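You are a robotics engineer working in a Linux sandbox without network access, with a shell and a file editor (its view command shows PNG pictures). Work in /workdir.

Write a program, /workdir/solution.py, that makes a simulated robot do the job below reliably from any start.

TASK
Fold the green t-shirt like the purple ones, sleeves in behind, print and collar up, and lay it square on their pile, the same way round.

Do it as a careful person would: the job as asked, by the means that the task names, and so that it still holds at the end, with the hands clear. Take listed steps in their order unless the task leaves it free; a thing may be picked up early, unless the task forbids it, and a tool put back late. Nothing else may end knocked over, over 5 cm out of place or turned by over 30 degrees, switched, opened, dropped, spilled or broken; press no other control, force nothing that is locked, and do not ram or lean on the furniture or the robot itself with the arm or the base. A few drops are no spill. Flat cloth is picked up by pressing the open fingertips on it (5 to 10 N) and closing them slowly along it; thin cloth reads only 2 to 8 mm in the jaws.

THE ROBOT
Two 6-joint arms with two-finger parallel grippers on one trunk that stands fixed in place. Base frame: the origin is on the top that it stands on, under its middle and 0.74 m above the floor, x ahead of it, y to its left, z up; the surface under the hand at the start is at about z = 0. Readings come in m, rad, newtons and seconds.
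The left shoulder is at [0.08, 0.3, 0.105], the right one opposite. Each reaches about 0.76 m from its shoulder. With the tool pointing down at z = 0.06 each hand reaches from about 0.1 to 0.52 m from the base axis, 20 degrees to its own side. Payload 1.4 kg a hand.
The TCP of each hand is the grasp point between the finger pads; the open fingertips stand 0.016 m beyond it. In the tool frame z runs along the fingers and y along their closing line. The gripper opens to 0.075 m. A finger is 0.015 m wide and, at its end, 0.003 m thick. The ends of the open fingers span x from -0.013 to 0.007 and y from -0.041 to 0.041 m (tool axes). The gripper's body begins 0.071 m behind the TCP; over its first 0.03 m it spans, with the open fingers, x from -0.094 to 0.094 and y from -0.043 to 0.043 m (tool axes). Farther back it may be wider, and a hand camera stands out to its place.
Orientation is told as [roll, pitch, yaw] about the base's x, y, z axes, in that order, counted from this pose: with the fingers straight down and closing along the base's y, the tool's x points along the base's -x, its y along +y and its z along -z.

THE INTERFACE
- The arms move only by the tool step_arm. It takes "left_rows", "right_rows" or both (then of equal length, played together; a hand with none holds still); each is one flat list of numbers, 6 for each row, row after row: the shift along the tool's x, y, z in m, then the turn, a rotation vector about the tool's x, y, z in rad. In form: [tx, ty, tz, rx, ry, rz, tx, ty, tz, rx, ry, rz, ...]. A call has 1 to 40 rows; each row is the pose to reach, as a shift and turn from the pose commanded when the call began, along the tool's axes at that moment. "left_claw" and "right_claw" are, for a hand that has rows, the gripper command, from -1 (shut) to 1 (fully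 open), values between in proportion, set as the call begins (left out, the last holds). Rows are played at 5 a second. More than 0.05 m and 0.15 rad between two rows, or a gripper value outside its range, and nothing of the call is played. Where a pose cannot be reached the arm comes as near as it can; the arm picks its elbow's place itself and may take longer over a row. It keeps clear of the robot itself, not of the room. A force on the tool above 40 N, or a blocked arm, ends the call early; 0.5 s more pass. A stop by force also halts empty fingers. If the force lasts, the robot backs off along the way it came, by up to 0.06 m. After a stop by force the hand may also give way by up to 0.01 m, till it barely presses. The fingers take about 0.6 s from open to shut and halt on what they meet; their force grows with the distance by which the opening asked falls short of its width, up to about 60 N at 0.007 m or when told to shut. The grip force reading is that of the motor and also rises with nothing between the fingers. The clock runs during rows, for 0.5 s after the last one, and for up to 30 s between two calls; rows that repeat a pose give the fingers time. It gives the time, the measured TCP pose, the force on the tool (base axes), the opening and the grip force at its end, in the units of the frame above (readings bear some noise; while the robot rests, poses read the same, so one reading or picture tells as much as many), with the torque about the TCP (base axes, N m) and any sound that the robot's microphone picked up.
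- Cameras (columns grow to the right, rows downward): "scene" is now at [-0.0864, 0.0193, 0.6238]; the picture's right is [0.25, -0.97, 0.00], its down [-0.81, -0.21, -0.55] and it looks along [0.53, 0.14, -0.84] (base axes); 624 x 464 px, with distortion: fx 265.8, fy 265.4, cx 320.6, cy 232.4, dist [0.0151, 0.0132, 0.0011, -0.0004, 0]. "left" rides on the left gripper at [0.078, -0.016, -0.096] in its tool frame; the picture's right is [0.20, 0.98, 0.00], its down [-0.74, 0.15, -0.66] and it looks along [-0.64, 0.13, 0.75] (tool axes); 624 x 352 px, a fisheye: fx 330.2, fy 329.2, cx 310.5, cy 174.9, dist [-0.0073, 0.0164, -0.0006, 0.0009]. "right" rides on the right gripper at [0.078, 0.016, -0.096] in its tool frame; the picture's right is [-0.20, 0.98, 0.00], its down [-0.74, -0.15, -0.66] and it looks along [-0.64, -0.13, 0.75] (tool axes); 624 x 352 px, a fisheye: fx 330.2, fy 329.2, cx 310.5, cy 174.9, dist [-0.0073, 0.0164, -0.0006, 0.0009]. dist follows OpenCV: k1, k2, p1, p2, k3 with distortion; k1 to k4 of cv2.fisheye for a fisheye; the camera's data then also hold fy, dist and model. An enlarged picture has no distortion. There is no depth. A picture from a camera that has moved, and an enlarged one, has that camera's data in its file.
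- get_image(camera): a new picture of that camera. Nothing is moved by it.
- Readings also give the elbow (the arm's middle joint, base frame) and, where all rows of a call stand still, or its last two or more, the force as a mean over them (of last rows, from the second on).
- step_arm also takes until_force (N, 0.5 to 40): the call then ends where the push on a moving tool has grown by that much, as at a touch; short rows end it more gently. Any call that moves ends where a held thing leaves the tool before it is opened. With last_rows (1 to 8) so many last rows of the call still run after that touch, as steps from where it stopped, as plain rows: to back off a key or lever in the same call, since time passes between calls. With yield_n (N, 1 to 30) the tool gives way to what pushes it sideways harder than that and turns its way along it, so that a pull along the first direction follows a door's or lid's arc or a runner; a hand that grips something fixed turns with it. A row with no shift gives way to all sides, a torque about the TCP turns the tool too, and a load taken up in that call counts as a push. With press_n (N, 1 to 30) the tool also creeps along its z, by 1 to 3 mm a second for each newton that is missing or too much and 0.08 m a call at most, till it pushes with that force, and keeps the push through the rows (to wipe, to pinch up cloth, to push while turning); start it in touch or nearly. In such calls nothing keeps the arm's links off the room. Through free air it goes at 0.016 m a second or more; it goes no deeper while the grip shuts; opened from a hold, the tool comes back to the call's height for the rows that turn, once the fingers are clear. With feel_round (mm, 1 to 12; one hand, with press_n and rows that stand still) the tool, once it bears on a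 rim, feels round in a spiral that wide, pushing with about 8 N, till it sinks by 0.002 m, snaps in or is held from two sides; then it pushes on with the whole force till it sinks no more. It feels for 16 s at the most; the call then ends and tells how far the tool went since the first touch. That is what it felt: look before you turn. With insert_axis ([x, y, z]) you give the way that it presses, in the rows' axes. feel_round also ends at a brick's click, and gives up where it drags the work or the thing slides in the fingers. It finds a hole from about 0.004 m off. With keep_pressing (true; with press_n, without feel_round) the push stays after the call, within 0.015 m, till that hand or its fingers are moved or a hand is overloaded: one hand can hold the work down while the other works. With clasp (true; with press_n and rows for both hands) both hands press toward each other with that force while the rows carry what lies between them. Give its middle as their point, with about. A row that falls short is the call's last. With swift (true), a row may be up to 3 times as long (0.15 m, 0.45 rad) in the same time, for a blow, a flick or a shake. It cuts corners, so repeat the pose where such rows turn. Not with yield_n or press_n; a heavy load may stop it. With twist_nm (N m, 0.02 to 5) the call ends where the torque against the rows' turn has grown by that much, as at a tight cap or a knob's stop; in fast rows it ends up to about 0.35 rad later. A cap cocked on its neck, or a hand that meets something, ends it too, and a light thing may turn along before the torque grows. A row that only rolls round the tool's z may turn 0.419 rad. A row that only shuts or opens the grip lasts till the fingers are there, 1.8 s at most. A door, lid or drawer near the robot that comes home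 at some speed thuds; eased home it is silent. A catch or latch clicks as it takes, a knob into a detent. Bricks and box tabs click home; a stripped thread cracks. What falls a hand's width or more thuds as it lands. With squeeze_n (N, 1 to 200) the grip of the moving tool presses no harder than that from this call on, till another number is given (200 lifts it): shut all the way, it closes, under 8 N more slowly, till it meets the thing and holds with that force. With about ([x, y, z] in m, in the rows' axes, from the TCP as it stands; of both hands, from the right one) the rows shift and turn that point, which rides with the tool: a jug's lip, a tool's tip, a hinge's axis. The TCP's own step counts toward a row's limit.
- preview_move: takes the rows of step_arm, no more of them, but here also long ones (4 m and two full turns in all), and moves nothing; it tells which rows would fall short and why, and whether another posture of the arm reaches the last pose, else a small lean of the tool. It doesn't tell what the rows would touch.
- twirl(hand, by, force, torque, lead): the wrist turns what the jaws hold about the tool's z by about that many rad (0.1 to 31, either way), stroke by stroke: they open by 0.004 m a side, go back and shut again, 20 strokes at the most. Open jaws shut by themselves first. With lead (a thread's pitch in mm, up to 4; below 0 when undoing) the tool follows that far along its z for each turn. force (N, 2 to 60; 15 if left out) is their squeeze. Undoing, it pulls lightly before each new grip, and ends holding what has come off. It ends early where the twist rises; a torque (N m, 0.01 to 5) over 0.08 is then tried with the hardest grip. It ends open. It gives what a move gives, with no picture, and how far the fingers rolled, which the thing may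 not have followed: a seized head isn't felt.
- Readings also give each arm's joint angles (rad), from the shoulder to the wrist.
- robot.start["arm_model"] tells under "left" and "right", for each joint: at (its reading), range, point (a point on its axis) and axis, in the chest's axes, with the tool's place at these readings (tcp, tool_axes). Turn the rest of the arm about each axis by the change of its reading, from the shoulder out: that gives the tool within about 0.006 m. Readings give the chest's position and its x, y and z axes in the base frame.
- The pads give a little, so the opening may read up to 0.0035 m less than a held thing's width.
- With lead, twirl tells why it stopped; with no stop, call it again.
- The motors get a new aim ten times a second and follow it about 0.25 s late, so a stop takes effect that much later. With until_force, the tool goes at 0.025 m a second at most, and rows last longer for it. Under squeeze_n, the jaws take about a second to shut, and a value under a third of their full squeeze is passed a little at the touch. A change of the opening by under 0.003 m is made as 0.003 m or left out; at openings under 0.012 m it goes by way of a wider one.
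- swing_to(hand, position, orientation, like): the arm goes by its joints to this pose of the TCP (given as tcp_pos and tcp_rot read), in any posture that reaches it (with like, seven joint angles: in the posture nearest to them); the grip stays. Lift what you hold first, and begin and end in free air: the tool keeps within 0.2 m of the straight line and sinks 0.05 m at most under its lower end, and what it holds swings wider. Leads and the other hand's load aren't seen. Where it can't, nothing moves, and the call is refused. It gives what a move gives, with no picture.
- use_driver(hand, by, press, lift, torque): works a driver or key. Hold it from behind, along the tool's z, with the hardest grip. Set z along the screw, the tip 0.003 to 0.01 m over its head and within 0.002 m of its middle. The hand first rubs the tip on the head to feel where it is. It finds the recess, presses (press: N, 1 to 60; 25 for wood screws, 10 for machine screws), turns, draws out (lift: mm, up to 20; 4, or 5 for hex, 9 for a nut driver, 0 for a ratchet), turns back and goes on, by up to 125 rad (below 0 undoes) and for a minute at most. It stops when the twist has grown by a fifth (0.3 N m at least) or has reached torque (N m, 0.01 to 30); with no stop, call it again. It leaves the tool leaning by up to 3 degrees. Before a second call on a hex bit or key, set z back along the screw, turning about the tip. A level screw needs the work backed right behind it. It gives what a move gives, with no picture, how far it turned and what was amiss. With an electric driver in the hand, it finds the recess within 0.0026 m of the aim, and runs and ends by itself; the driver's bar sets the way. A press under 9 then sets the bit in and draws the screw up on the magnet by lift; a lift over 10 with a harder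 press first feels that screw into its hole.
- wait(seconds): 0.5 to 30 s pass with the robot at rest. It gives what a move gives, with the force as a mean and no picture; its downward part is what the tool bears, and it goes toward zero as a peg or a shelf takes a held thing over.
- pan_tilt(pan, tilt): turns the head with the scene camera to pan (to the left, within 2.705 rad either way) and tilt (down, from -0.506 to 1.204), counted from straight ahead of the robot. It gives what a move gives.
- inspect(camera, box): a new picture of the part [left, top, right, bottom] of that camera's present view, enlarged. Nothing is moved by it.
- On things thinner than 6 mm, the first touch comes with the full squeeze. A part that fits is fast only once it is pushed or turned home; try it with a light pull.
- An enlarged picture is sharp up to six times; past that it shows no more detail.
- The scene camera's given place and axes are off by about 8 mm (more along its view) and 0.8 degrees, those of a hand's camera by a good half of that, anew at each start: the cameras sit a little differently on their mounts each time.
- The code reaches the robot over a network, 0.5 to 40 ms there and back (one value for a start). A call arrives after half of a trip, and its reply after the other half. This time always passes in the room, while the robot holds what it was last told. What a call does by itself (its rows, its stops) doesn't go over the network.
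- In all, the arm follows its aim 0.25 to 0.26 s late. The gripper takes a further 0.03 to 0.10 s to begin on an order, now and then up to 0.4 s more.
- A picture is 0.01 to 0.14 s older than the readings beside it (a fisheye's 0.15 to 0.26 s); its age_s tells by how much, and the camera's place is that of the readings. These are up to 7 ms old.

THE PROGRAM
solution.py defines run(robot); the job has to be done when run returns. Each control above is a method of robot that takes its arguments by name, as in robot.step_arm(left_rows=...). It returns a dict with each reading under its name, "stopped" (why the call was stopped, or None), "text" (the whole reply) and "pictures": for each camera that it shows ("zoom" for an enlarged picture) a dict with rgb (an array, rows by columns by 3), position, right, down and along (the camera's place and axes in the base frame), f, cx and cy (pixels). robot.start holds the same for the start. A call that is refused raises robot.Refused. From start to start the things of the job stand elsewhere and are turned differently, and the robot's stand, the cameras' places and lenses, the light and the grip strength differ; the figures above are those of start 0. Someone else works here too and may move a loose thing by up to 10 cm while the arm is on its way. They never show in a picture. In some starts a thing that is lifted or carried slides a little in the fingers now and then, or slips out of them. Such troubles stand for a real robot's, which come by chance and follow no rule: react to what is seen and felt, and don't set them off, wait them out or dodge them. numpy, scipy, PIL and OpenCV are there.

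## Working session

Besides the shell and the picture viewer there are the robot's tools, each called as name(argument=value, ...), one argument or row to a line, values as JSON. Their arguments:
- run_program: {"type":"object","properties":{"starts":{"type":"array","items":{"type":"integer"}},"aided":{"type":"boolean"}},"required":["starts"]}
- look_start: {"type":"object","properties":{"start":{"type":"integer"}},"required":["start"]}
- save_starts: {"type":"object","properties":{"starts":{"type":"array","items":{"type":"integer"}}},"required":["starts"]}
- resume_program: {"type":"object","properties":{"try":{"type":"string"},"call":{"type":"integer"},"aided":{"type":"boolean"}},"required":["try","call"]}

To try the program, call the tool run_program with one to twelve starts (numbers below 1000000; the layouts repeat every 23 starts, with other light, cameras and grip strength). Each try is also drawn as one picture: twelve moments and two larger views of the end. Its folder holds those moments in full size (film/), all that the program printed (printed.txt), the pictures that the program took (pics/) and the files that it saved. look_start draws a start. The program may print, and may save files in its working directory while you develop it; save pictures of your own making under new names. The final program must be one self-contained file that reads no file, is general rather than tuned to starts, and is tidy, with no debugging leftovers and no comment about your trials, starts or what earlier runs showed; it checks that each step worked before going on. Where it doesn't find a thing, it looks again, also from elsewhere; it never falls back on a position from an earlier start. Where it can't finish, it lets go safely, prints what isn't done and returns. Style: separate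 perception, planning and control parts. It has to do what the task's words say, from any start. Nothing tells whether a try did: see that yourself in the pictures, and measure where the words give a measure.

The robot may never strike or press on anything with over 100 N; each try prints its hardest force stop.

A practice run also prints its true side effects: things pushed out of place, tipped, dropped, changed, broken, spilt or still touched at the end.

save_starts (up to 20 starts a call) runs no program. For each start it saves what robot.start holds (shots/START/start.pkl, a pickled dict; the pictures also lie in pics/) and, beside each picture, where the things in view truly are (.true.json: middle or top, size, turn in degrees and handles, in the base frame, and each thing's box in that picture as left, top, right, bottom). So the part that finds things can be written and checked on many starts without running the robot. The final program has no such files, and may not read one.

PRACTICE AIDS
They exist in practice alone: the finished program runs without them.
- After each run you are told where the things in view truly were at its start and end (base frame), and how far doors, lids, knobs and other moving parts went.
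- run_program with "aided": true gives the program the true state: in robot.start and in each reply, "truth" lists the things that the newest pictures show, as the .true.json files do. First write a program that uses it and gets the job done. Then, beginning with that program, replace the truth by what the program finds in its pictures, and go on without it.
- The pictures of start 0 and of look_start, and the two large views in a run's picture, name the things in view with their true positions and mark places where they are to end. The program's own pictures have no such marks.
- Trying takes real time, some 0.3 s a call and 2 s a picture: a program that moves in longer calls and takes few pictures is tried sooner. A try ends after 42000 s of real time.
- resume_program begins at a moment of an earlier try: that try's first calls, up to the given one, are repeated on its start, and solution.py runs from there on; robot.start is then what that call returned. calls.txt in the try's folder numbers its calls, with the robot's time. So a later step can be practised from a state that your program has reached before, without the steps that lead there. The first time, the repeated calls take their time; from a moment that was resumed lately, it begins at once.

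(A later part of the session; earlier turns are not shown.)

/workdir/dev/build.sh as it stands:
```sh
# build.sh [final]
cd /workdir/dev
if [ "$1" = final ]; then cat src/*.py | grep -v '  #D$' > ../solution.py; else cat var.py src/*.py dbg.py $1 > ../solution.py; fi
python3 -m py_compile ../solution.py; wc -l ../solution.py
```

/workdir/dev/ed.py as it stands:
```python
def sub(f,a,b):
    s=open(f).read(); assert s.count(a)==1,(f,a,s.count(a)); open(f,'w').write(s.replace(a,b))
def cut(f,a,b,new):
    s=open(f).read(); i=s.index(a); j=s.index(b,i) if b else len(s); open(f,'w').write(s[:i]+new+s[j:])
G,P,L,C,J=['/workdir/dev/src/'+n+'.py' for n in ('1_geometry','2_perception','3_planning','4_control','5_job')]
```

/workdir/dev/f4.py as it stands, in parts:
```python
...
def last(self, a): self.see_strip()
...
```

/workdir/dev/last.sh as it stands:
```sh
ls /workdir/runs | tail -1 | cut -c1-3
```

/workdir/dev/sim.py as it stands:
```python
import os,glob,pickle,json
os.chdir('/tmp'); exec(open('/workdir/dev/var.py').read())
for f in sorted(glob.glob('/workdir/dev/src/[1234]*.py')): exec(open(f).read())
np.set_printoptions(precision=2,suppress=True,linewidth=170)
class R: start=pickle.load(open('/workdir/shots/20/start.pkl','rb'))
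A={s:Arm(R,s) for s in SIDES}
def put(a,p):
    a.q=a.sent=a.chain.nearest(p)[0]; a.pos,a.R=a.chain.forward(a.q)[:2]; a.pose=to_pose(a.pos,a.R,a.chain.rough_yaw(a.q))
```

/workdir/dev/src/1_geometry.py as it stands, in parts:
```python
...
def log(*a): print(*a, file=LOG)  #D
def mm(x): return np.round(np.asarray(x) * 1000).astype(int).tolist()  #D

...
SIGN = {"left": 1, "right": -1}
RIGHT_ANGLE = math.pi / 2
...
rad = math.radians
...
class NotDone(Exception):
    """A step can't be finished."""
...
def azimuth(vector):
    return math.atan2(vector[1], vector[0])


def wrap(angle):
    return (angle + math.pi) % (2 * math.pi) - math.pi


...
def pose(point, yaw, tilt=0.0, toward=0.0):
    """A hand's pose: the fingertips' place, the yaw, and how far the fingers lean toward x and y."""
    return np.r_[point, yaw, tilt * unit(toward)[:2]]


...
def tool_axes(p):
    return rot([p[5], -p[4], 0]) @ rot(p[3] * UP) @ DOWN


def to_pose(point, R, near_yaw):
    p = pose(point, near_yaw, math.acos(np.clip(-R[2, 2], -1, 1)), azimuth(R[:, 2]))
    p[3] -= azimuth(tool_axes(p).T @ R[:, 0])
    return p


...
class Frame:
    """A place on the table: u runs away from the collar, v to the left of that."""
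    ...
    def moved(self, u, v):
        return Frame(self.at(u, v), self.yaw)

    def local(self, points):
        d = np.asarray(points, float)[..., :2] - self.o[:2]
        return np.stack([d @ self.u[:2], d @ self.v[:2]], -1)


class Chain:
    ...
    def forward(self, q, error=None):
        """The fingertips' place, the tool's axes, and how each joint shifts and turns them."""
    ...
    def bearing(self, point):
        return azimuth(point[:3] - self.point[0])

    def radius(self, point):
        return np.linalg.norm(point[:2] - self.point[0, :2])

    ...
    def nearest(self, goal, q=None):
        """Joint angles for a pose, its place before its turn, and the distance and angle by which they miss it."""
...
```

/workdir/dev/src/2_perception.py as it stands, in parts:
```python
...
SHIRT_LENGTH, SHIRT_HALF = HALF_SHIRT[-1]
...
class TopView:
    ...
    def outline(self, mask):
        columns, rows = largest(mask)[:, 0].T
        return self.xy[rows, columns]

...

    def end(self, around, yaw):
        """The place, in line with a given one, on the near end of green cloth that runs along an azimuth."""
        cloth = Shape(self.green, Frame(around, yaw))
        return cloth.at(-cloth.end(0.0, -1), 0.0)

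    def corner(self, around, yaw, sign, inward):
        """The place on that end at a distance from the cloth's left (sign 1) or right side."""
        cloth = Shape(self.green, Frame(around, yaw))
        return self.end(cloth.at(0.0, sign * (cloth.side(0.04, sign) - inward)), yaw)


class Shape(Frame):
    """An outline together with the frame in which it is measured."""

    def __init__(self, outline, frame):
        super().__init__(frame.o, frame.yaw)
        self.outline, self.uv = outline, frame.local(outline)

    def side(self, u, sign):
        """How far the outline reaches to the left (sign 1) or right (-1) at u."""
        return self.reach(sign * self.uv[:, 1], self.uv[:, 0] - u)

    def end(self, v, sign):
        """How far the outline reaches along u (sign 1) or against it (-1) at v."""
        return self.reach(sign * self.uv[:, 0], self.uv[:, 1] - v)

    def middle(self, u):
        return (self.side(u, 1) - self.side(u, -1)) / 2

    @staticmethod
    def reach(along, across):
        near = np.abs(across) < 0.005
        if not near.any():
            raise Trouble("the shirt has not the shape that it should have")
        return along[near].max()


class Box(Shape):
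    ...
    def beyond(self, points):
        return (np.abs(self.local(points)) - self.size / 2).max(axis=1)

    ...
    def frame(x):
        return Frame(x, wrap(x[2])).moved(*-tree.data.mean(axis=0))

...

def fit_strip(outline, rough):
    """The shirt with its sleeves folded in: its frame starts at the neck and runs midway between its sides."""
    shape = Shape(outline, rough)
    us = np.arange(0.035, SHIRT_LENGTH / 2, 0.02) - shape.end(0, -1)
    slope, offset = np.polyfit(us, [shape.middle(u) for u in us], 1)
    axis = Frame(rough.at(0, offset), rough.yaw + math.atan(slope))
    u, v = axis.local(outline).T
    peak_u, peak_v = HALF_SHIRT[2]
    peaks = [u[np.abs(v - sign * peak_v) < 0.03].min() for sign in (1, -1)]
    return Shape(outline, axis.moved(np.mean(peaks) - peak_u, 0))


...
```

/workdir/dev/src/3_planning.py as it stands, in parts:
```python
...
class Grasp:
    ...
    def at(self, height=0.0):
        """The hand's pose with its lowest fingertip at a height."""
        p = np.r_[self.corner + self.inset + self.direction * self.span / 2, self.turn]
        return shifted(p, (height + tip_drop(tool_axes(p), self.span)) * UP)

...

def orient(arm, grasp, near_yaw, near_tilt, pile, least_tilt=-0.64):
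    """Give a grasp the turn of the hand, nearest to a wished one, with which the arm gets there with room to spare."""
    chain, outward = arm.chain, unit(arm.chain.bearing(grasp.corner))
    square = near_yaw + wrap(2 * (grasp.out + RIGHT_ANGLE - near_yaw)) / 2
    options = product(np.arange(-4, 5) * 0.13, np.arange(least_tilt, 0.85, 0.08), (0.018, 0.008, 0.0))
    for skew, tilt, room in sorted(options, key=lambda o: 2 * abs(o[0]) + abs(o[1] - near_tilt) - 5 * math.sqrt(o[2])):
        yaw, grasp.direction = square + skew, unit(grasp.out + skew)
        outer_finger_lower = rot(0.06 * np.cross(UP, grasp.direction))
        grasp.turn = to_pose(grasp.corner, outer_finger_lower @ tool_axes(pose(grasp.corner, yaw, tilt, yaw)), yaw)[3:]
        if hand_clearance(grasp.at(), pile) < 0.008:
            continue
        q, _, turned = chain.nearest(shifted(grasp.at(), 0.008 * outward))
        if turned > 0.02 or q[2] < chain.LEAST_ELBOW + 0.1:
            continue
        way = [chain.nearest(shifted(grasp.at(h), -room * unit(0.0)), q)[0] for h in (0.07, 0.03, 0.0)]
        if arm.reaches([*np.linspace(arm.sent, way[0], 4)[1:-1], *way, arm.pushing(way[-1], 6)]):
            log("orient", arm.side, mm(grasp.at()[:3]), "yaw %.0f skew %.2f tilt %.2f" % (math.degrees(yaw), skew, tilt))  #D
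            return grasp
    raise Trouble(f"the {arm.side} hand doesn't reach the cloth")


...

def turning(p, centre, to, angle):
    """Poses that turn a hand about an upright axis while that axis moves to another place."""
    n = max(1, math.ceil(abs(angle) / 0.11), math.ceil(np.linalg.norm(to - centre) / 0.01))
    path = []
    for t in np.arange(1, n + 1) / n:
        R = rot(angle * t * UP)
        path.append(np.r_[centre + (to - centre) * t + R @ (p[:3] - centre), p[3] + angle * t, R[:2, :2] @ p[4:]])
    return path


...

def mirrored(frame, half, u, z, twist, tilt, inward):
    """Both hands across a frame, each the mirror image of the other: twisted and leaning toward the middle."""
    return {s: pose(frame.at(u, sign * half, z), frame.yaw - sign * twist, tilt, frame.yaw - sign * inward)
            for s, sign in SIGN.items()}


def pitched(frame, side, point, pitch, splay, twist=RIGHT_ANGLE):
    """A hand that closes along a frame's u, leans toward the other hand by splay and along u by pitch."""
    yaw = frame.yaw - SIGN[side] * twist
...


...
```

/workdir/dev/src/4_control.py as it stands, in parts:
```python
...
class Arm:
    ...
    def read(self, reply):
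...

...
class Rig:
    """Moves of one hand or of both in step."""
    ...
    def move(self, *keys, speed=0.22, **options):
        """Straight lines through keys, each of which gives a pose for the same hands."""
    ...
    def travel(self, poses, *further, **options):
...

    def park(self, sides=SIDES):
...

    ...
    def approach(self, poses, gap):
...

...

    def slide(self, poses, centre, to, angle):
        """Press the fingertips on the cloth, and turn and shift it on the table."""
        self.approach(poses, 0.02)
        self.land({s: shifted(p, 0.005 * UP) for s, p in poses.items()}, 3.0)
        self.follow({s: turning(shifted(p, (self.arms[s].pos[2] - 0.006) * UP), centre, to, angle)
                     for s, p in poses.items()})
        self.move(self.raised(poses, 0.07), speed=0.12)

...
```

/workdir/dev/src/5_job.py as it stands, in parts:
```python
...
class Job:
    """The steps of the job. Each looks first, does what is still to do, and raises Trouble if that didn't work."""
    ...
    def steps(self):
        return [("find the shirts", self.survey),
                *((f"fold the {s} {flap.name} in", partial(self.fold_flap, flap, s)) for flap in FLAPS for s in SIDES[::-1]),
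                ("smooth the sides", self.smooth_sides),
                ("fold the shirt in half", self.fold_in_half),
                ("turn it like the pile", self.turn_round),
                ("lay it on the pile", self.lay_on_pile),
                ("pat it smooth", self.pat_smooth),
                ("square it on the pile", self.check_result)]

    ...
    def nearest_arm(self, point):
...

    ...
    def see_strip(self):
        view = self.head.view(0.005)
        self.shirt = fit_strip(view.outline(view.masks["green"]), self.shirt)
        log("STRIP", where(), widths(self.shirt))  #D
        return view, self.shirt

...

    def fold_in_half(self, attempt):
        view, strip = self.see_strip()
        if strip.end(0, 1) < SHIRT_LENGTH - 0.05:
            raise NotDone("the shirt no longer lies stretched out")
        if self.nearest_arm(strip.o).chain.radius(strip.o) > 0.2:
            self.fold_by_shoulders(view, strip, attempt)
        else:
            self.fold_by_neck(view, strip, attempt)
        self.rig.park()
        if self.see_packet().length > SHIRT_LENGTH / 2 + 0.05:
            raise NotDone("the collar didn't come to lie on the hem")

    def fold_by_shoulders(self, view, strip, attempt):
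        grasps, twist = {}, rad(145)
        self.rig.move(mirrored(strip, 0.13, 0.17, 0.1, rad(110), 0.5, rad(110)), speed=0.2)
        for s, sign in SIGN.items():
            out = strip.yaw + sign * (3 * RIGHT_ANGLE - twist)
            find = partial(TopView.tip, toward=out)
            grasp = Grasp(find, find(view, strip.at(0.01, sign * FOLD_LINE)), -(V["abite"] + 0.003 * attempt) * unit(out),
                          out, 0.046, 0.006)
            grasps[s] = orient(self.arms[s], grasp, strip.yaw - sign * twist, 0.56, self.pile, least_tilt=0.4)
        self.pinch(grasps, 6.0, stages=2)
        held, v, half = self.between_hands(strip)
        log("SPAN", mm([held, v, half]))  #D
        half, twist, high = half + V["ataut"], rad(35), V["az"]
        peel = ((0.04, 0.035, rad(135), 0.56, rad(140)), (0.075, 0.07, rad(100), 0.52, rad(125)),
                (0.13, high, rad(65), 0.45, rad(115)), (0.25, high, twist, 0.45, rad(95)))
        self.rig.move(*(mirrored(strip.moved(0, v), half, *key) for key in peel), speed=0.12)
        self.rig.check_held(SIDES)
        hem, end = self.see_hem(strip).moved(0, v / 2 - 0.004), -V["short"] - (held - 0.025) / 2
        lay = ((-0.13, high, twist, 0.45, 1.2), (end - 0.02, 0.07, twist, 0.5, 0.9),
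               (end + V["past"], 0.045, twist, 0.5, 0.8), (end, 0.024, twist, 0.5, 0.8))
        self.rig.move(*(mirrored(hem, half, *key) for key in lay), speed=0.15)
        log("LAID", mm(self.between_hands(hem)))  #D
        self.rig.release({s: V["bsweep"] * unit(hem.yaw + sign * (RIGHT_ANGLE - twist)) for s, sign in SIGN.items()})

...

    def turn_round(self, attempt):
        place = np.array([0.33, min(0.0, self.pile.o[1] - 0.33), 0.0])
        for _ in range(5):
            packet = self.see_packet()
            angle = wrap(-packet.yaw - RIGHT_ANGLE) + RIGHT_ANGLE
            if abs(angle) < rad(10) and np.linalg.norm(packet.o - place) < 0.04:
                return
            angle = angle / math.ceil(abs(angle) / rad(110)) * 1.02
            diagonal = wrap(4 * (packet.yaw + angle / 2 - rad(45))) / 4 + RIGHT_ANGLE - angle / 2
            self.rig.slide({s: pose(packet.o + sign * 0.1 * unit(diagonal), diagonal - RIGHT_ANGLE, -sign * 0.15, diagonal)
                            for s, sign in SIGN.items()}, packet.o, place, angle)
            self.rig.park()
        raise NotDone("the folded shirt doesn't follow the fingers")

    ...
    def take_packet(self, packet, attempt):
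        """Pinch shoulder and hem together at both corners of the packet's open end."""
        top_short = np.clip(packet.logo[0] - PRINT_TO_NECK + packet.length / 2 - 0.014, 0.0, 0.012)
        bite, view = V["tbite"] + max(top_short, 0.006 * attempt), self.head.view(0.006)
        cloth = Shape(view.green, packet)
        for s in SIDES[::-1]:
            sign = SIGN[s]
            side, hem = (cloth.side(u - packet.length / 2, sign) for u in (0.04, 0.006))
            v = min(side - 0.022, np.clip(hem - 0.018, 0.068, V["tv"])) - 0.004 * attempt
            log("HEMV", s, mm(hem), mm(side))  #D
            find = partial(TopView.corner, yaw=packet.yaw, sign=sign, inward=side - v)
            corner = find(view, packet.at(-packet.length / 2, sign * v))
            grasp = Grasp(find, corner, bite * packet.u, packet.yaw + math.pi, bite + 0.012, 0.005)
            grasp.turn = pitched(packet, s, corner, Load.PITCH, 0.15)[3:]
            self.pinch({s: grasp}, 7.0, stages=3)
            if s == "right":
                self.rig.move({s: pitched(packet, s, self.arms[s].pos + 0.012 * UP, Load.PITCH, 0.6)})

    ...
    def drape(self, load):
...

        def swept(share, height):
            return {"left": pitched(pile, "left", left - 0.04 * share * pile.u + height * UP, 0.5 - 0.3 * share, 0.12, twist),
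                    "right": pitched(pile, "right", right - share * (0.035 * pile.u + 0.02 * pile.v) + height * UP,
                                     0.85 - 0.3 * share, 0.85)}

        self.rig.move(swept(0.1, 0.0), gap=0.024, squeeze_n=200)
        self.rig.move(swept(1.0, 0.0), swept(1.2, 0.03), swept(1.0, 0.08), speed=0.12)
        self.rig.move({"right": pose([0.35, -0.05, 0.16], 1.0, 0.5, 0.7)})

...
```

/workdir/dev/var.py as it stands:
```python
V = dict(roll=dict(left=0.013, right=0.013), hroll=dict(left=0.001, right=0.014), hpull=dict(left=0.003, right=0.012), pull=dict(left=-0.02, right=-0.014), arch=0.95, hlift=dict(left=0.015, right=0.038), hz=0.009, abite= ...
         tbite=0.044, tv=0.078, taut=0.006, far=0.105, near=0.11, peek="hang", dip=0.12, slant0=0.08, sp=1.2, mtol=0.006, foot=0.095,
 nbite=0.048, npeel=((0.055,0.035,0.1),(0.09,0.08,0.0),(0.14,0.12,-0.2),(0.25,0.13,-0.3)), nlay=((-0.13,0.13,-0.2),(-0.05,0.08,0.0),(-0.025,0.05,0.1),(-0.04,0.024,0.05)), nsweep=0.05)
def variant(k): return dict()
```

View /workdir/pics/m.png

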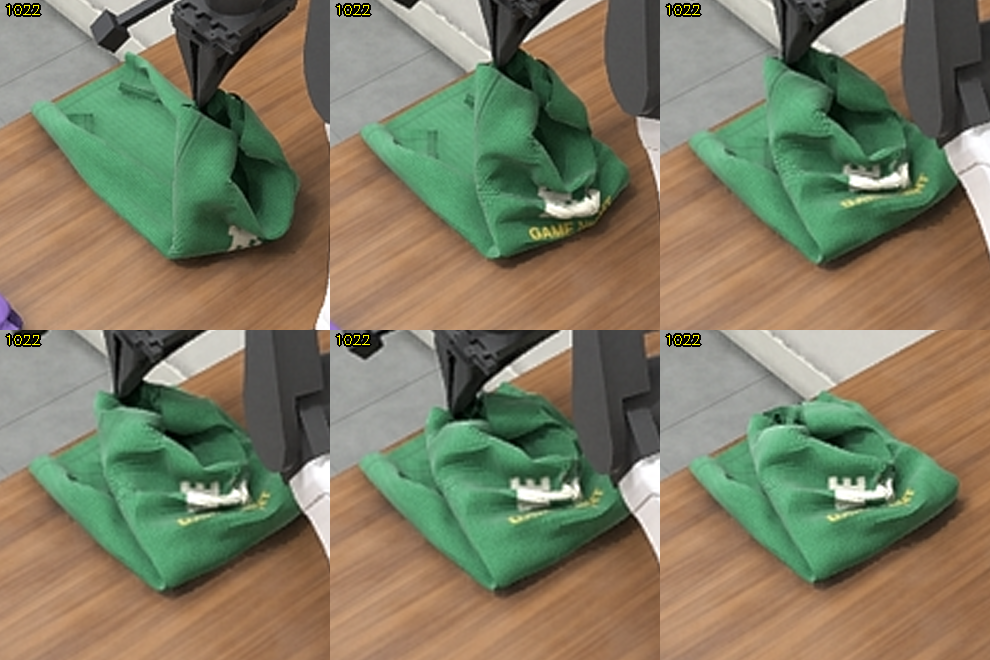

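```bash
cd /workdir/dev; python3 - <<'E'
from ed import *
old=open('/workdir/dev/old/src055/5_job.py').read()
cut(J,'    def fold_in_half(','    def turn_round','''    def bring_in_reach(self, attempt):
        """Slide a shirt that lies too far to one side for both hands alongside the pile."""
        for _ in range(4):
            strip = self.see_strip()[1]
            arm, middle = self.nearest_arm(strip.o), strip.at(SHIRT_LENGTH / 2, 0)
            place = alongside(self.pile, strip, arm.chain)
            log("NEAR", mm(strip.o), math.degrees(strip.yaw), mm(place.o))  #D
            if abs(middle[1]) < 0.12 or np.linalg.norm(middle - place.at(SHIRT_LENGTH / 2, 0)) < 0.02:
                return
            hand = pose(strip.at(V["su"], -SIGN[arm.side] * V["sv"]), strip.yaw + SIGN[arm.side] * RIGHT_ANGLE)
            self.rig.slide({arm.side: hand}, strip.o, place.o, place.yaw - strip.yaw, gap=Rig.WIDEST)
            self.rig.park([arm.side])
        raise NotDone("the shirt doesn't follow the fingers")

'''+old[old.index('    def fold_in_half('):old.index('    def turn_round')])
old=open('/workdir/dev/old/src055/2_perception.py').read()
cut(P,'    def end(self, around, yaw)','class Shape',old[old.index('    def corner(self, around'):old.index('class Shape')])
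sub(J,'''                ("fold the shirt in half"''','''                ("bring it within reach of both hands", self.bring_in_reach),
                ("fold the shirt in half"''')
sub(C,'def slide(self, poses, centre, to, angle):','def slide(self, poses, centre, to, angle, gap=0.02):')
sub(C,'self.approach(poses, 0.02)','self.approach(poses, gap)')
sub(L,'''def mirrored(frame, half, u, z, twist, tilt, inward):
    """Both hands across a frame, each the mirror image of the other: twisted and leaning toward the middle."""
    return {s: pose(frame.at(u, sign * half, z), frame.yaw - sign * twist, tilt, frame.yaw - sign * inward)
''','''def alongside(pile, strip, chain):
    """The place for a strip next to the pile, with its collar clear of an arm's foot."""
    u, v = pile.local(strip.o)
    place = pile.moved(u, math.copysign(0.235, v))
    while chain.radius(place.o) < V["sr"]:
        place = place.moved(0.002, 0)
    return place


def half_turn(chain, point, yaw):
    """What to add to a yaw that lies beyond the wrist's range, so that the fingers swap their places."""
    turn = yaw - chain.bearing(point)
    return -math.copysign(math.pi, turn) if abs(turn) > rad(135) else 0.0


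def mirrored(flips, frame, half, u, z, twist, tilt, inward):
    """Both hands across a frame, each the mirror image of the other: twisted and leaning toward the middle."""
    return {s: pose(frame.at(u, sign * half, z), frame.yaw - sign * twist + flips[s], tilt, frame.yaw - sign * inward)
''')
sub(L,'def orient(arm, grasp, near_yaw, near_tilt, pile, least_tilt=-0.64):','def orient(arm, grasp, near_yaw, near_tilt, pile, least_tilt=-0.64, flip=0.0):')
sub(L,'tool_axes(pose(grasp.corner, yaw, tilt, yaw)), yaw)[3:]','tool_axes(pose(grasp.corner, yaw + flip, tilt, yaw)), yaw + flip)[3:]')
sub(J,'''        self.rig.move(mirrored(strip, 0.13''','''        flips = {s: half_turn(self.arms[s].chain, strip.at(0.03, sign * 0.08), strip.yaw - sign * twist) for s, sign in SIGN.items()}
        self.rig.travel(mirrored(flips, strip, 0.13''')
sub(J,'least_tilt=0.4)','least_tilt=0.4, flip=flips[s])')
sub(J,'mirrored(strip.moved','mirrored(flips, strip.moved')
sub(J,'mirrored(hem,','mirrored(flips, hem,')
cut('/workdir/dev/var.py',' nbite','def variant',' su=0.24, sv=0.055, sr=0.1)\n')
E
cat > x4.py <<'E'
RES, FROM = "059_start1022", 6
all_steps = Job.steps
Job.steps = lambda self: all_steps(self)[:8]
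E
bash build.sh "res.py x4.py"
```

```text
1324 ../solution.py
```

resume_program(
  try="059_start1022",
  call=213,
  aided=true,
)

```text
start 1022: the program ran to its end; ended at 307 s after 34 calls; force stops 0; side effects: none; picture: runs/061_start1022/film.png
truly, at the start (base frame, m): green t-shirt middle [0.361, -0.329, 0.002], its own corners (two of the hem, then the upper outer ends) [[0.568, -0.088, 0.002], [0.658, -0.442, 0.003], [0.306, -0.626, 0.003], [0.171, -0.094, 0.003]], the middle of its top edge [0.144, -0.384, 0.002], 100% lying open; folded purple t-shirt middle [0.367, 0.058, 0.031], turned 113.0 degrees; folded purple t-shirt middle [0.364, 0.05, 0.01], turned 110.0 degrees
truly, at the end (base frame, m): green t-shirt middle [0.356, -0.207, 0.008], its own corners (two of the hem, then the upper outer ends) [[0.543, -0.122, 0.015], [0.567, -0.188, 0.022], [0.218, -0.189, 0.011], [0.255, -0.305, 0.019]], the middle of its top edge [0.158, -0.281, 0.002], 48% lying open; lever unit middle [0.203, 0.884, 0.04], turned -170.0 degrees
```

```bash
cd /workdir/dev; R=$(bash last.sh); grep -v "^  \|^LOOK\|^V\|^WRIST\|^ERRS\|^EYE\|^STRIP b" ../runs/${R}_start1022/log.txt | cut -c1-130; python3 fin.py 4 300 "$R#-4,-3,-2,-1"
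```

```text
BOX purple [370, 53] yaw 20.7 [232, 200] out 6 logo [53, -5]
NEAR [170, -393, 0] 14.189227464176497 [158, -278, 0]
FAIL 0 Trouble('the shirt has not the shape that it should have')
FAIL 1 Trouble('the shirt has not the shape that it should have')
FAIL 2 Trouble('the shirt has not the shape that it should have')
FAIL 3 Trouble('the shirt has not the shape that it should have')
```

```bash
cd /workdir/dev; python3 - <<'E'
from ed import *
sub(P,'def fit_strip(outline, rough):','def fit_strip(outline, rough_yaw):')
sub(P,'    shape = Shape(outline, rough)\n','    rough = Frame(outline.mean(axis=0), rough_yaw).moved(-SHIRT_LENGTH / 2, 0)\n    shape = Shape(outline, rough)\n')
sub(J,'view.masks["green"]), self.shirt)','view.masks["green"]), self.shirt.yaw)')
E
bash build.sh "res.py x4.py"
```

```text
1325 ../solution.py
```

resume_program(
  try="059_start1022",
  call=213,
  aided=true,
)

```text
start 1022: the program ran to its end; ended at 323 s after 37 calls; force stops 0; side effects: none; picture: runs/062_start1022/film.png
truly, at the start (base frame, m): green t-shirt middle [0.361, -0.329, 0.002], its own corners (two of the hem, then the upper outer ends) [[0.568, -0.088, 0.002], [0.658, -0.442, 0.003], [0.306, -0.626, 0.003], [0.171, -0.094, 0.003]], the middle of its top edge [0.144, -0.384, 0.002], 100% lying open; folded purple t-shirt middle [0.367, 0.058, 0.031], turned 113.0 degrees; folded purple t-shirt middle [0.364, 0.05, 0.01], turned 110.0 degrees
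truly, at the end (base frame, m): green t-shirt middle [0.498, -0.175, 0.014], its own corners (two of the hem, then the upper outer ends) [[0.553, -0.098, 0.009], [0.596, -0.146, 0.014], [0.501, -0.154, 0.005], [0.444, -0.178, 0.005]], the middle of its top edge [0.601, -0.142, 0.016], 28% lying open
```

```bash
cd /workdir/dev; cat > dg.sh <<'E'
# dg.sh start : digest of newest run's log
R=$(bash last.sh); grep -v "^  \|^LOOK\|^V\|^WRIST\|^ERRS\|^EYE\|^STRIP [bs]\|^BOX purple\|^SHIRT" ../runs/${R}_start$1/log.txt | cut -c1-130
E
bash dg.sh 1022; python3 fin.py 4 300 "$(bash last.sh)#-3,-2,-1"
```

```text
NEAR [170, -393, 0] 14.189227464176493 [158, -278, 0]
NEAR [168, -289, 0] 22.659219743204478 [163, -277, 0]
STRIP fold_in_half [(103, 101), (98, 99), (93, 95), (92, 92), (84, 107), (64, 125), (41, 68)]
orient left [143, -198, 7] yaw -122 skew 0.00 tilt 0.64
orient right [218, -366, 7] yaw 168 skew 0.00 tilt 0.56
TIP fold_in_half left [2, 2] [0, 4] z 4
TIP fold_in_half right [-6, -1] [-2, 4] z -2
PINCH fold_in_half [0.0045, 0.0038] moved [17, 19]
SPAN [24, 2, 76]
ENDS [326, 365, 367, 370, 399, 430, 457, 459, 459]
LAID [-36, 1, 81]
BOX green [509, -180] yaw -152.7 [212, 215] out 16 logo [36, 17]
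```

```bash
cd /workdir/dev; cp ../pics/m.png /tmp/a.png; python3 tv.py 1 0.006 0.08,0.68,-0.42,0.05 0.5 062:fold_in_half#0; python3 -c "
import cv2,numpy as np
a=cv2.imread('/tmp/a.png')[:,:900]; b=cv2.imread('/workdir/pics/m.png')
cv2.imwrite('/workdir/pics/m.png',np.hstack([a,cv2.resize(b,(b.shape[1]*300//b.shape[0],300))]))"
```

```text
(no output)
```

View /workdir/pics/m.png

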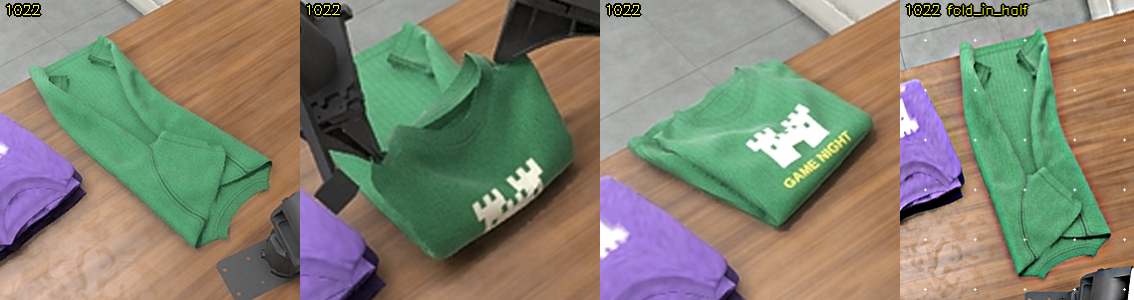

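```bash
cd /workdir/dev; python3 - <<'E'
from ed import *
cut(J,'    def bring_in_reach(','    def fold_in_half','''    def bring_in_reach(self, attempt):
        """Slide a shirt that lies too far to one side for both hands alongside the pile, by one end at a time."""
        for _ in range(10):
            strip = self.see_strip()[1]
            arm = self.nearest_arm(strip.o)
            place = alongside(self.pile, strip, arm.chain)
            ends = [(strip.at(u, strip.middle(u)), place.at(u, 0)) for u in V["su"]]
            (pivot, _), (end, goal) = sorted(ends, key=lambda pair: math.dist(*pair))
            log("NEAR", mm(strip.o), math.degrees(strip.yaw), mm(place.o), [mm(place.local(e[0])) for e in ends])  #D
            if abs(strip.o[1]) < 0.15 or math.dist(end, goal) < 0.015:
                return
            step = (goal - end) * min(1.0, 0.075 / math.dist(end, goal))
            hand = pose(end - SIGN[arm.side] * V["sv"] * strip.v, strip.yaw + SIGN[arm.side] * RIGHT_ANGLE)
            self.rig.slide({arm.side: hand}, end, end + step, wrap(azimuth(end + step - pivot) - azimuth(end - pivot)), gap=0.06)
            self.rig.park([arm.side])
        raise NotDone("the shirt doesn't follow the fingers")

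''')
sub('/workdir/dev/var.py','su=0.24, sv=0.055','su=(0.1, 0.38), sv=0.055')
E
bash build.sh "res.py x4.py"
```

```text
1328 ../solution.py
```

resume_program(
  try="059_start1022",
  call=213,
  aided=true,
)

```text
start 1022: the program ran to its end; ended at 390 s after 71 calls; force stops 0; side effects: none; picture: runs/063_start1022/film.png
truly, at the start (base frame, m): green t-shirt middle [0.361, -0.329, 0.002], its own corners (two of the hem, then the upper outer ends) [[0.568, -0.088, 0.002], [0.658, -0.442, 0.003], [0.306, -0.626, 0.003], [0.171, -0.094, 0.003]], the middle of its top edge [0.144, -0.384, 0.002], 100% lying open; folded purple t-shirt middle [0.367, 0.058, 0.031], turned 113.0 degrees; folded purple t-shirt middle [0.364, 0.05, 0.01], turned 110.0 degrees
truly, at the end (base frame, m): green t-shirt middle [0.494, -0.151, 0.015], its own corners (two of the hem, then the upper outer ends) [[0.557, -0.1, 0.009], [0.586, -0.156, 0.014], [0.504, -0.123, 0.018], [0.465, -0.14, 0.006]], the middle of its top edge [0.606, -0.118, 0.003], 27% lying open
```

```bash
cd /workdir/dev; cat > v10.sh <<'E'
R=$(bash last.sh); python3 fin.py 2 300 "$R#-2,-1"; cp ../pics/m.png /tmp/a.png; python3 tv.py 1 0.006 0.08,0.68,-0.42,0.05 0.5 $R:fold_in_half#0; python3 -c "
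import cv2,numpy as np
a=cv2.imread('/tmp/a.png'); b=cv2.imread('/workdir/pics/m.png')
cv2.imwrite('/workdir/pics/m.png',np.hstack([cv2.resize(b,(b.shape[1]*300//b.shape[0],300)),a]))"
E
bash dg.sh 1022; bash v10.sh
```

```text
NEAR [170, -393, 0] 14.185164492921475 [159, -279, 0] [[69, -122], [347, -157]]
NEAR [187, -399, 0] 23.50082626550885 [159, -279, 0] [[84, -119], [363, -92]]
NEAR [172, -313, 0] 11.759959685407509 [159, -279, 0] [[99, -51], [377, -88]]
NEAR [176, -324, 0] 20.737160881343204 [159, -279, 0] [[100, -50], [380, -22]]
NEAR [163, -266, 0] 13.270662873049831 [167, -276, 0] [[99, -4], [379, -19]]
NEAR [164, -268, 0] 14.28476013385145 [166, -276, 0] [[99, -3], [380, -13]]
STRIP fold_in_half [(103, 101), (98, 99), (92, 95), (98, 89), (109, 82), (119, 73), (118, 68)]
orient left [154, -175, 7] yaw -131 skew 0.00 tilt 0.56
orient right [200, -351, 7] yaw 159 skew 0.00 tilt 0.56
TIP fold_in_half left [1, 2] [0, 3] z 4
TIP fold_in_half right [-4, -2] [-2, 0] z -2
PINCH fold_in_half [0.0032, 0.0038] moved [16, 19]
SPAN [21, 4, 76]
ENDS [361, 363, 383, 399, 411, 448, 473, 479, 492]
LAID [-33, -2, 80]
BOX green [507, -161] yaw -161.0 [218, 206] out 14 logo [26, 1]
```

View /workdir/pics/m.png

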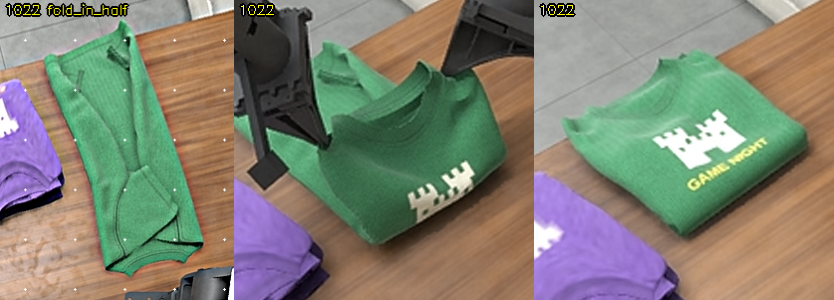

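```bash
cd /workdir/dev; python3 - <<'E'
from ed import *
cut(J,'    def bring_in_reach(','    def fold_in_half','''    def bring_in_reach(self, attempt):
        """Slide a shirt that lies too far to one side for both hands alongside the pile, by one half at a time."""
        strip = self.see_strip()[1]
        if abs(strip.o[1]) < 0.15:
            return
        arm = self.nearest_arm(strip.o)
        place, sign = alongside(self.pile, strip, arm.chain), SIGN[arm.side]
        for _ in range(9):
            halves = [(strip.part(u), place.at(u, 0)) for u in V["su"]]
            log("NEAR", mm(strip.o), mm(place.o), [(mm(place.local(h.o)), round(math.degrees(h.yaw - place.yaw))) for h, _ in halves])  #D
            misses = [math.dist(half.o, goal) + 0.15 * abs(half.yaw - place.yaw) for half, goal in halves]
            if max(misses) < 0.02:
                return
            half, goal = halves[np.argmax(misses)]
            to = half.o + (goal - half.o) * min(1.1, 0.08 / max(misses))
            course = azimuth(np.subtract(*(to if h is half else h.o for h, _ in halves[::-1])))
            self.rig.slide({arm.side: pose(half.at(0, -sign * V["sv"]), half.yaw + sign * RIGHT_ANGLE)},
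                           half.o, to, course - half.yaw, gap=Rig.WIDEST)
            self.rig.park([arm.side])
            strip = self.see_strip()[1]
        if math.dist(strip.o, place.o) > 0.04:
            raise NotDone("the shirt doesn't follow the fingers")

''')
sub(P,'''    @staticmethod
    def reach''','''    def part(self, u):
        """The frame that lies midway between the sides at u, and runs along them there."""
        us = np.linspace(-0.07, 0.07, 8)
        slope, offset = np.polyfit(us, [self.middle(u + du) for du in us], 1)
        return Frame(self.at(u, offset), self.yaw + math.atan(slope))

    @staticmethod
    def reach''')
sub('/workdir/dev/var.py','su=(0.1, 0.38)','su=(0.11, 0.37)')
sub(J,'''        self.rig.move({"right": pose([0.35, -0.05, 0.16], 1.0, 0.5, 0.7)})''','''        self.rig.move({"right": pose([0.35, pile.o[1] - 0.4, 0.16], 1.0, 0.5, 0.7)})''')
E
echo 'RES, FROM = "059_start1022", 6' > x4.py
bash build.sh "res.py x4.py"
```

```text
1338 ../solution.py
```

resume_program(
  try="059_start1022",
  call=213,
  aided=true,
)

```text
start 1022: the program ran to its end; ended at 636 s after 237 calls; force stops 0; side effects: none; picture: runs/064_start1022/film.png
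truly, at the start (base frame, m): green t-shirt middle [0.361, -0.329, 0.002], its own corners (two of the hem, then the upper outer ends) [[0.568, -0.088, 0.002], [0.658, -0.442, 0.003], [0.306, -0.626, 0.003], [0.171, -0.094, 0.003]], the middle of its top edge [0.144, -0.384, 0.002], 100% lying open; folded purple t-shirt middle [0.367, 0.058, 0.031], turned 113.0 degrees; folded purple t-shirt middle [0.364, 0.05, 0.01], turned 110.0 degrees
truly, at the end (base frame, m): green t-shirt middle [0.371, 0.056, 0.054], its own corners (two of the hem, then the upper outer ends) [[0.315, 0.001, 0.05], [0.279, 0.052, 0.05], [0.338, 0.009, 0.059], [0.37, 0.054, 0.046]], the middle of its top edge [0.265, 0.009, 0.044], 28% lying open
```

```bash
cd /workdir/dev; bash dg.sh 1022 | grep -v "^orient\|^TIP"
```

```text
NEAR [170, -393, 0] [159, -279, 0] [([79, -123], -8), ([337, -155], -12)]
NEAR [185, -403, 0] [159, -279, 0] [([91, -121], 2), ([350, -98], 4)]
NEAR [168, -314, 0] [159, -279, 0] [([104, -54], -13), ([362, -92], -6)]
NEAR [176, -325, 0] [159, -279, 0] [([109, -51], -1), ([370, -34], 5)]
NEAR [158, -262, 0] [159, -279, 0] [([114, -1], -9), ([373, -28], -4)]
NEAR [159, -267, 0] [159, -279, 0] [([114, 0], -6), ([374, -8], 0)]
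NEAR [159, -268, 0] [159, -279, 0] [([114, 0], -6), ([374, -8], 0)]
STRIP fold_in_half [(102, 100), (98, 99), (93, 96), (97, 90), (102, 84), (107, 77), (108, 74)]
PINCH fold_in_half [0.0034, 0.0042] moved [16, 18]
SPAN [22, 4, 76]
ENDS [357, 362, 398, 405, 438, 466, 474, 477, 492]
LAID [-35, -1, 80]
BOX green [501, -158] yaw -160.9 [219, 204] out 18 logo [25, -2]
BOX green [501, -158] yaw -160.9 [219, 204] out 18 logo [25, -2]
FAIL 0 Trouble('a hand fell short of its place')
BOX green [343, -268] yaw -79.6 [224, 206] out 6 logo [42, 4]
FAIL 1 Trouble('a hand fell short of its place')
BOX green [326, -286] yaw -2.5 [231, 202] out 10 logo [45, -6]
BOX green [326, -286] yaw -2.5 [231, 202] out 10 logo [45, -6]
HEMV right 83 110
PINCH lay_on_pile [0.0066] moved [26]
HEMV left 88 106
FAIL 0 Trouble('a hand fell short of its place')
BOX green [324, -284] yaw 1.2 [226, 208] out 10 logo [43, -4]
BOX green [324, -284] yaw 1.2 [226, 208] out 10 logo [43, -4]
BOX green [324, -284] yaw 1.2 [226, 208] out 10 logo [43, -4]
HEMV right 67 116
PINCH lay_on_pile [0.0042] moved [27]
HEMV left 96 109
FAIL 1 Trouble('a hand fell short of its place')
BOX green [321, -284] yaw 9.5 [224, 208] out 9 logo [42, -4]
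BOX green [321, -284] yaw 9.5 [224, 208] out 9 logo [41, -6]
BOX green [321, -284] yaw 9.5 [224, 208] out 9 logo [41, -6]
HEMV right 88 114
PINCH lay_on_pile [0.0082] moved [31]
HEMV left 88 110
PINCH lay_on_pile [0.007] moved [26]
SPAN [-67, -1, 62]
LIFTED 50
PILEOUT 12
BOX green [372, 55] yaw 24.8 [228, 207] out 10 logo [34, -3]
BOX green [370, 51] yaw 24.0 [232, 211] out 11 logo [38, 0]
RESULT [0, -1] 3.3 [232, 211] off 13 out 11
```

```bash
cd /workdir/dev; grep -B2 "^FAIL" ../runs/064_start1022/log.txt | cut -c1-330; python3 fin.py 2 330 "064#-3,-1"
```

```text
  turn_round slide t=419.7  | l [252, -224, 17] F [-5.8, 16.8, -2.0] gap 0.0203 | r [420, -331, 10] F [9.0, 0.9, 4.8] gap 0.0198
  turn_round slide t=420.7  | l [254, -227, 53] F [-5.1, 13.3, -2.5] gap 0.0203 | r [425, -332, 55] F [0.0, -0.2, -3.1] gap 0.0200 left hand out of reach, approached as far as the arm can: row 2 (row 2: the arm would meet the other arm; short by 0.017 m and 0.017 rad)
FAIL 0 Trouble('a hand fell short of its place')
--
  turn_round slide t=441.9  | l [258, -210, 16] F [-4.4, 14.9, 0.5] gap 0.0203 | r [394, -349, 10] F [-9.3, -0.3, 2.5] gap 0.0198
  turn_round slide t=443.2  | l [260, -213, 83] F [0.7, 1.1, 0.1] gap 0.0203 | r [395, -350, 78] F [-1.1, -1.6, -4.7] gap 0.0200 left hand out of reach, approached as far as the arm can: row 3 (row 3: the arm would meet the other arm; short by 0.018 m and 0.035 rad)
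FAIL 1 Trouble('a hand fell short of its place')
--
TIP lay_on_pile left [-1, -3] [1, -1] z 5
  lay_on_pile shut t=476.8  | l [224, -213, 10] F [0.1, -1.3, 8.3] gap 0.0373 left hand out of reach, approached as far as the arm can: row 1 (row 1: the arm would meet the other arm; short by 0.013 m and 0.017 rad)
FAIL 0 Trouble('a hand fell short of its place')
--
  lay_on_pile land t=519.1  | l [227, -217, 13] F [-0.3, 2.6, 3.5] gap 0.0622
  lay_on_pile land t=520.2  | l [226, -218, 13] F [1.5, -11.2, 8.7] gap 0.0622 left hand out of reach, approached as far as the arm can: row 3 (row 3: the arm would meet the other arm; short by 0.025 m and 0.087 rad)
FAIL 1 Trouble('a hand fell short of its place')
```

View /workdir/pics/m.png

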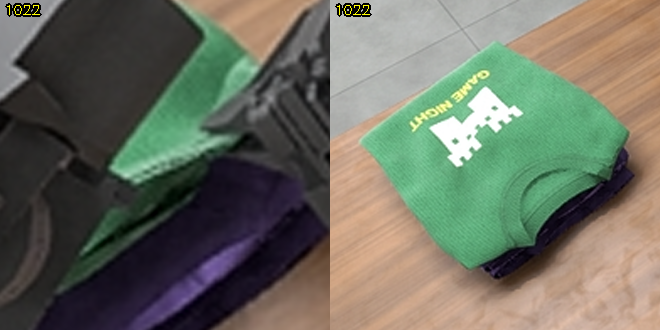

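```bash
cd /workdir/dev; grep -n "lay_on_pile" ../runs/064_start1022/log.txt | grep -v "LOOK\|WRIST" | cut -c1-130 | sed -n '10,18p;50,56p'; python3 - <<'E'
exec(open('/workdir/dev/sim.py').read())
for o,yaw in (((0.33,0.0),0),((0.326,-0.286),-2.5),((0.321,-0.284),9.5),((0.40,-0.25),0),((0.4,-0.25),-10),((0.36,-0.26),-15)):
    f=Frame(np.array(o),rad(yaw)); out=[]
    for s,sp in (('left',0.15),('right',0.6)):
        c=A[s].chain; p=pitched(f,s,f.at(-0.09,SIGN[s]*0.07,0.01),0.12,sp); q,d,t=c.nearest(p); g=to_pose(*c.forward(q)[:2],p[3])
        out.append((s,round(float(c.radius(p)),2),round(float(t),2),g[3:].round(2).tolist(),q[[3,5]].round(2).tolist()))
    print(o,yaw,*out)
E
```

```text
142:PINCH lay_on_pile [0.0066] moved [26]
143:  lay_on_pile take_packet t=465.4  | r [252, -352, 17] F [-2.8, 4.7, -0.7] gap 0.0062
145:  lay_on_pile travel t=470.7  | l [225, -214, 60] F [-0.8, 0.1, 2.9] gap 0.0563
146:  lay_on_pile land t=471.9  | l [227, -214, 39] F [-0.5, 0.4, 3.0] gap 0.0563
147:  lay_on_pile land t=473.4  | l [225, -209, 12] F [-4.6, 12.3, 0.8] gap 0.0563
148:  lay_on_pile land t=474.4  | l [227, -214, 13] F [-1.3, 3.6, 2.3] gap 0.0563
149:  lay_on_pile land t=475.5  | l [224, -214, 11] F [-2.7, 11.3, 5.9] gap 0.0562 left hand out of reach, approached as far as th
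151:TIP lay_on_pile left [-1, -3] [1, -1] z 5
152:  lay_on_pile shut t=476.8  | l [224, -213, 10] F [0.1, -1.3, 8.3] gap 0.0373 left hand out of reach, approached as far as the
216:PINCH lay_on_pile [0.0082] moved [31]
217:  lay_on_pile take_packet t=543.7  | r [271, -356, 17] F [-3.5, 5.5, -1.4] gap 0.0078
219:  lay_on_pile travel t=549.1  | l [207, -239, 51] F [-1.7, 4.9, -0.9] gap 0.0678
220:  lay_on_pile land t=550.0  | l [213, -237, 21] F [-2.9, 6.8, 0.4] gap 0.0678
221:  lay_on_pile land t=551.1  | l [214, -240, 15] F [-2.0, 6.0, 2.9] gap 0.0678
222:  lay_on_pile land t=552.2  | l [212, -240, 15] F [-0.4, -3.6, 6.8] gap 0.0678
223:  lay_on_pile land t=553.6  | l [210, -240, 13] F [0.7, 0.5, 9.0] gap 0.0675
(0.33, 0.0) 0 ('left', 0.29, 0.0, [-1.58, 0.12, -0.15], [0.73, -0.59]) ('right', 0.29, 0.0, [1.61, 0.11, 0.6], [0.33, -0.73])
(0.326, -0.286) -2.5 ('left', 0.54, 0.11, [-1.63, 0.14, -0.26], [1.23, -0.36]) ('right', 0.18, 0.2, [1.42, 0.12, 0.45], [1.07, -2.0])
(0.321, -0.284) 9.5 ('left', 0.55, 0.18, [-1.43, 0.19, -0.3], [1.18, -0.12]) ('right', 0.2, 0.36, [1.5, 0.01, 0.36], [1.09, -2.0])
(0.4, -0.25) 0 ('left', 0.54, 0.09, [-1.59, 0.16, -0.23], [1.24, -0.46]) ('right', 0.25, 0.01, [1.6, 0.11, 0.59], [0.99, -2.0])
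(0.4, -0.25) -10 ('left', 0.53, 0.04, [-1.76, 0.11, -0.21], [1.28, -0.66]) ('right', 0.24, 0.0, [1.43, 0.21, 0.57], [0.85, -1.74])
(0.36, -0.26) -15 ('left', 0.52, 0.0, [-1.84, 0.08, -0.18], [1.32, -0.68]) ('right', 0.19, 0.0, [1.35, 0.26, 0.55], [0.9, -1.73])
```

```bash
cd /workdir/dev; grep -H "would meet" ../runs/0[3456]*/log.txt | sed 's/\.\.\/runs\///; s/\/log.txt: */ /; s/t=.*would meet/:/' | cut -c1-110 | tail -22; grep -h "^SPAN \[-" ../runs/0[45]*/log.txt | sed 's/.*, //; s/]//' | sort -n | tr '\n' ' '
```

```text
032_start27 fold_in_half land : the robot's body; short by 0.011 m and 0.052 rad)
032_start37 fold_in_half land : the robot's body; short by 0.005 m and 0.017 rad)
036_start41 fold_in_half approach : the other arm; short by 0.014 m and 0.0 rad)
036_start41 fold_in_half approach : the other arm; short by 0.01 m and 0.035 rad)
064_start1022 turn_round slide : the other arm; short by 0.017 m and 0.017 rad)
064_start1022 withdraw rise : the other arm; short by 0.017 m and 0.017 rad)
064_start1022 turn_round slide : the other arm; short by 0.018 m and 0.035 rad)
064_start1022 lay_on_pile land : the other arm; short by 0.004 m and 0.017 rad)
064_start1022 lay_on_pile shut : the other arm; short by 0.013 m and 0.017 rad)
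064_start1022 lay_on_pile land : the other arm; short by 0.025 m and 0.087 rad)
064_start1022 lay_on_pile shut : the other arm; short by 0.005 m and 0.0 rad)
69 74 75 76 77 78 78 78 78 79 79 79 79 79 79 80 80 80 80 80 80 81 81 81 82 82 82 82 82 82 83 83 84 85 
```

```bash
cd /workdir/dev; python3 - <<'E'
from ed import *
sub(J,'        place = np.array([0.33, min(0.0, self.pile.o[1] - 0.33), 0.0])\n','        place = turning_place(self.pile)\n')
sub(J,'min(side - 0.022, np.clip(hem - 0.018, 0.068, V["tv"])) - 0.004 * attempt','min(side - 0.022, np.clip(hem - 0.018 - 0.008 * attempt, 0.068, V["tv"]))')
sub(L,'''def turning(p''','''def turning_place(pile):
    """The place nearest to the middle between the arms at which a packet has room to turn beside the pile."""
    place = np.array([0.33, 0.0, 0.0])
    while pile.beyond([place])[0] < 0.195:
        place += (0.0007, -math.copysign(0.002, pile.o[1] + 0.05), 0.0)
    return place


def turning(p''')
E
bash build.sh
```

```text
1328 ../solution.py
```

run_program(
  starts=[1045,1068,1026,1029],
  aided=true,
)

```text
start 1045: the program ran to its end; ended at 487 s after 317 calls; force stops 0; side effects: none; picture: runs/065_start1045/film.png
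truly, at the start (base frame, m): green t-shirt middle [0.361, -0.329, 0.002], its own corners (two of the hem, then the upper outer ends) [[0.568, -0.088, 0.002], [0.658, -0.442, 0.003], [0.306, -0.626, 0.003], [0.171, -0.094, 0.003]], the middle of its top edge [0.144, -0.384, 0.002], 100% lying open; folded purple t-shirt middle [0.367, 0.058, 0.031], turned 113.0 degrees; folded purple t-shirt middle [0.364, 0.05, 0.01], turned 110.0 degrees
truly, at the end (base frame, m): green t-shirt middle [0.366, 0.072, 0.053], its own corners (two of the hem, then the upper outer ends) [[0.302, 0.013, 0.051], [0.269, 0.059, 0.054], [0.375, 0.057, 0.054], [0.402, 0.063, 0.046]], the middle of its top edge [0.26, 0.018, 0.046], 29% lying open
Not done: square it on the pile (its corners lie up to 3.7 cm off the pile's, and cloth sticks out by 1.6 cm).

start 1068: the program ran to its end; ended at 433 s after 281 calls; force stops 0; side effects: none; picture: runs/065_start1068/film.png
truly, at the start (base frame, m): green t-shirt middle [0.361, -0.329, 0.002], its own corners (two of the hem, then the upper outer ends) [[0.568, -0.088, 0.002], [0.658, -0.442, 0.003], [0.306, -0.626, 0.003], [0.171, -0.094, 0.003]], the middle of its top edge [0.144, -0.384, 0.002], 100% lying open; folded purple t-shirt middle [0.367, 0.058, 0.031], turned 113.0 degrees; folded purple t-shirt middle [0.364, 0.05, 0.01], turned 110.0 degrees
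truly, at the end (base frame, m): green t-shirt middle [0.361, 0.057, 0.054], its own corners (two of the hem, then the upper outer ends) [[0.286, 0.008, 0.053], [0.287, 0.046, 0.053], [0.362, 0.055, 0.046], [0.415, 0.027, 0.052]], the middle of its top edge [0.255, 0.017, 0.056], 27% lying open
The green shirt lies folded on the pile.

start 1026: the program ran to its end; ended at 315 s after 251 calls; force stops 0; side effects: none; picture: runs/065_start1026/film.png
truly, at the start (base frame, m): green t-shirt middle [0.299, -0.026, 0.002], its own corners (two of the hem, then the upper outer ends) [[0.553, 0.164, 0.002], [0.564, -0.201, 0.003], [0.18, -0.304, 0.003], [0.164, 0.245, 0.003]], the middle of its top edge [0.075, -0.033, 0.002], 100% lying open; folded purple t-shirt middle [0.387, 0.357, 0.031], turned 102.0 degrees; folded purple t-shirt middle [0.383, 0.35, 0.01], turned 99.0 degrees
truly, at the end (base frame, m): green t-shirt middle [0.392, 0.353, 0.053], its own corners (two of the hem, then the upper outer ends) [[0.302, 0.309, 0.05], [0.293, 0.371, 0.051], [0.379, 0.319, 0.061], [0.432, 0.331, 0.047]], the middle of its top edge [0.276, 0.32, 0.048], 28% lying open; folded purple t-shirt middle [0.387, 0.357, 0.031], turned 102.0 degrees; folded purple t-shirt middle [0.383, 0.349, 0.01], turned 99.0 degrees
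The green shirt lies folded on the pile.

start 1029: the program ran to its end; ended at 293 s after 225 calls; force stops 0; side effects: none; picture: runs/065_start1029/film.png
truly, at the start (base frame, m): green t-shirt middle [0.316, -0.007, 0.002], its own corners (two of the hem, then the upper outer ends) [[0.558, 0.199, 0.002], [0.592, -0.164, 0.003], [0.216, -0.292, 0.003], [0.164, 0.255, 0.003]], the middle of its top edge [0.093, -0.028, 0.002], 100% lying open; folded purple t-shirt middle [0.415, 0.347, 0.031], turned 90.0 degrees; folded purple t-shirt middle [0.409, 0.341, 0.01], turned 87.0 degrees
truly, at the end (base frame, m): green t-shirt middle [0.418, 0.345, 0.053], its own corners (two of the hem, then the upper outer ends) [[0.32, 0.31, 0.051], [0.327, 0.379, 0.055], [0.391, 0.309, 0.056], [0.443, 0.321, 0.053]], the middle of its top edge [0.303, 0.359, 0.046], 28% lying open; folded purple t-shirt middle [0.415, 0.347, 0.031], turned 90.0 degrees; folded purple t-shirt middle [0.409, 0.341, 0.01], turned 87.0 degrees
The green shirt lies folded on the pile.
```

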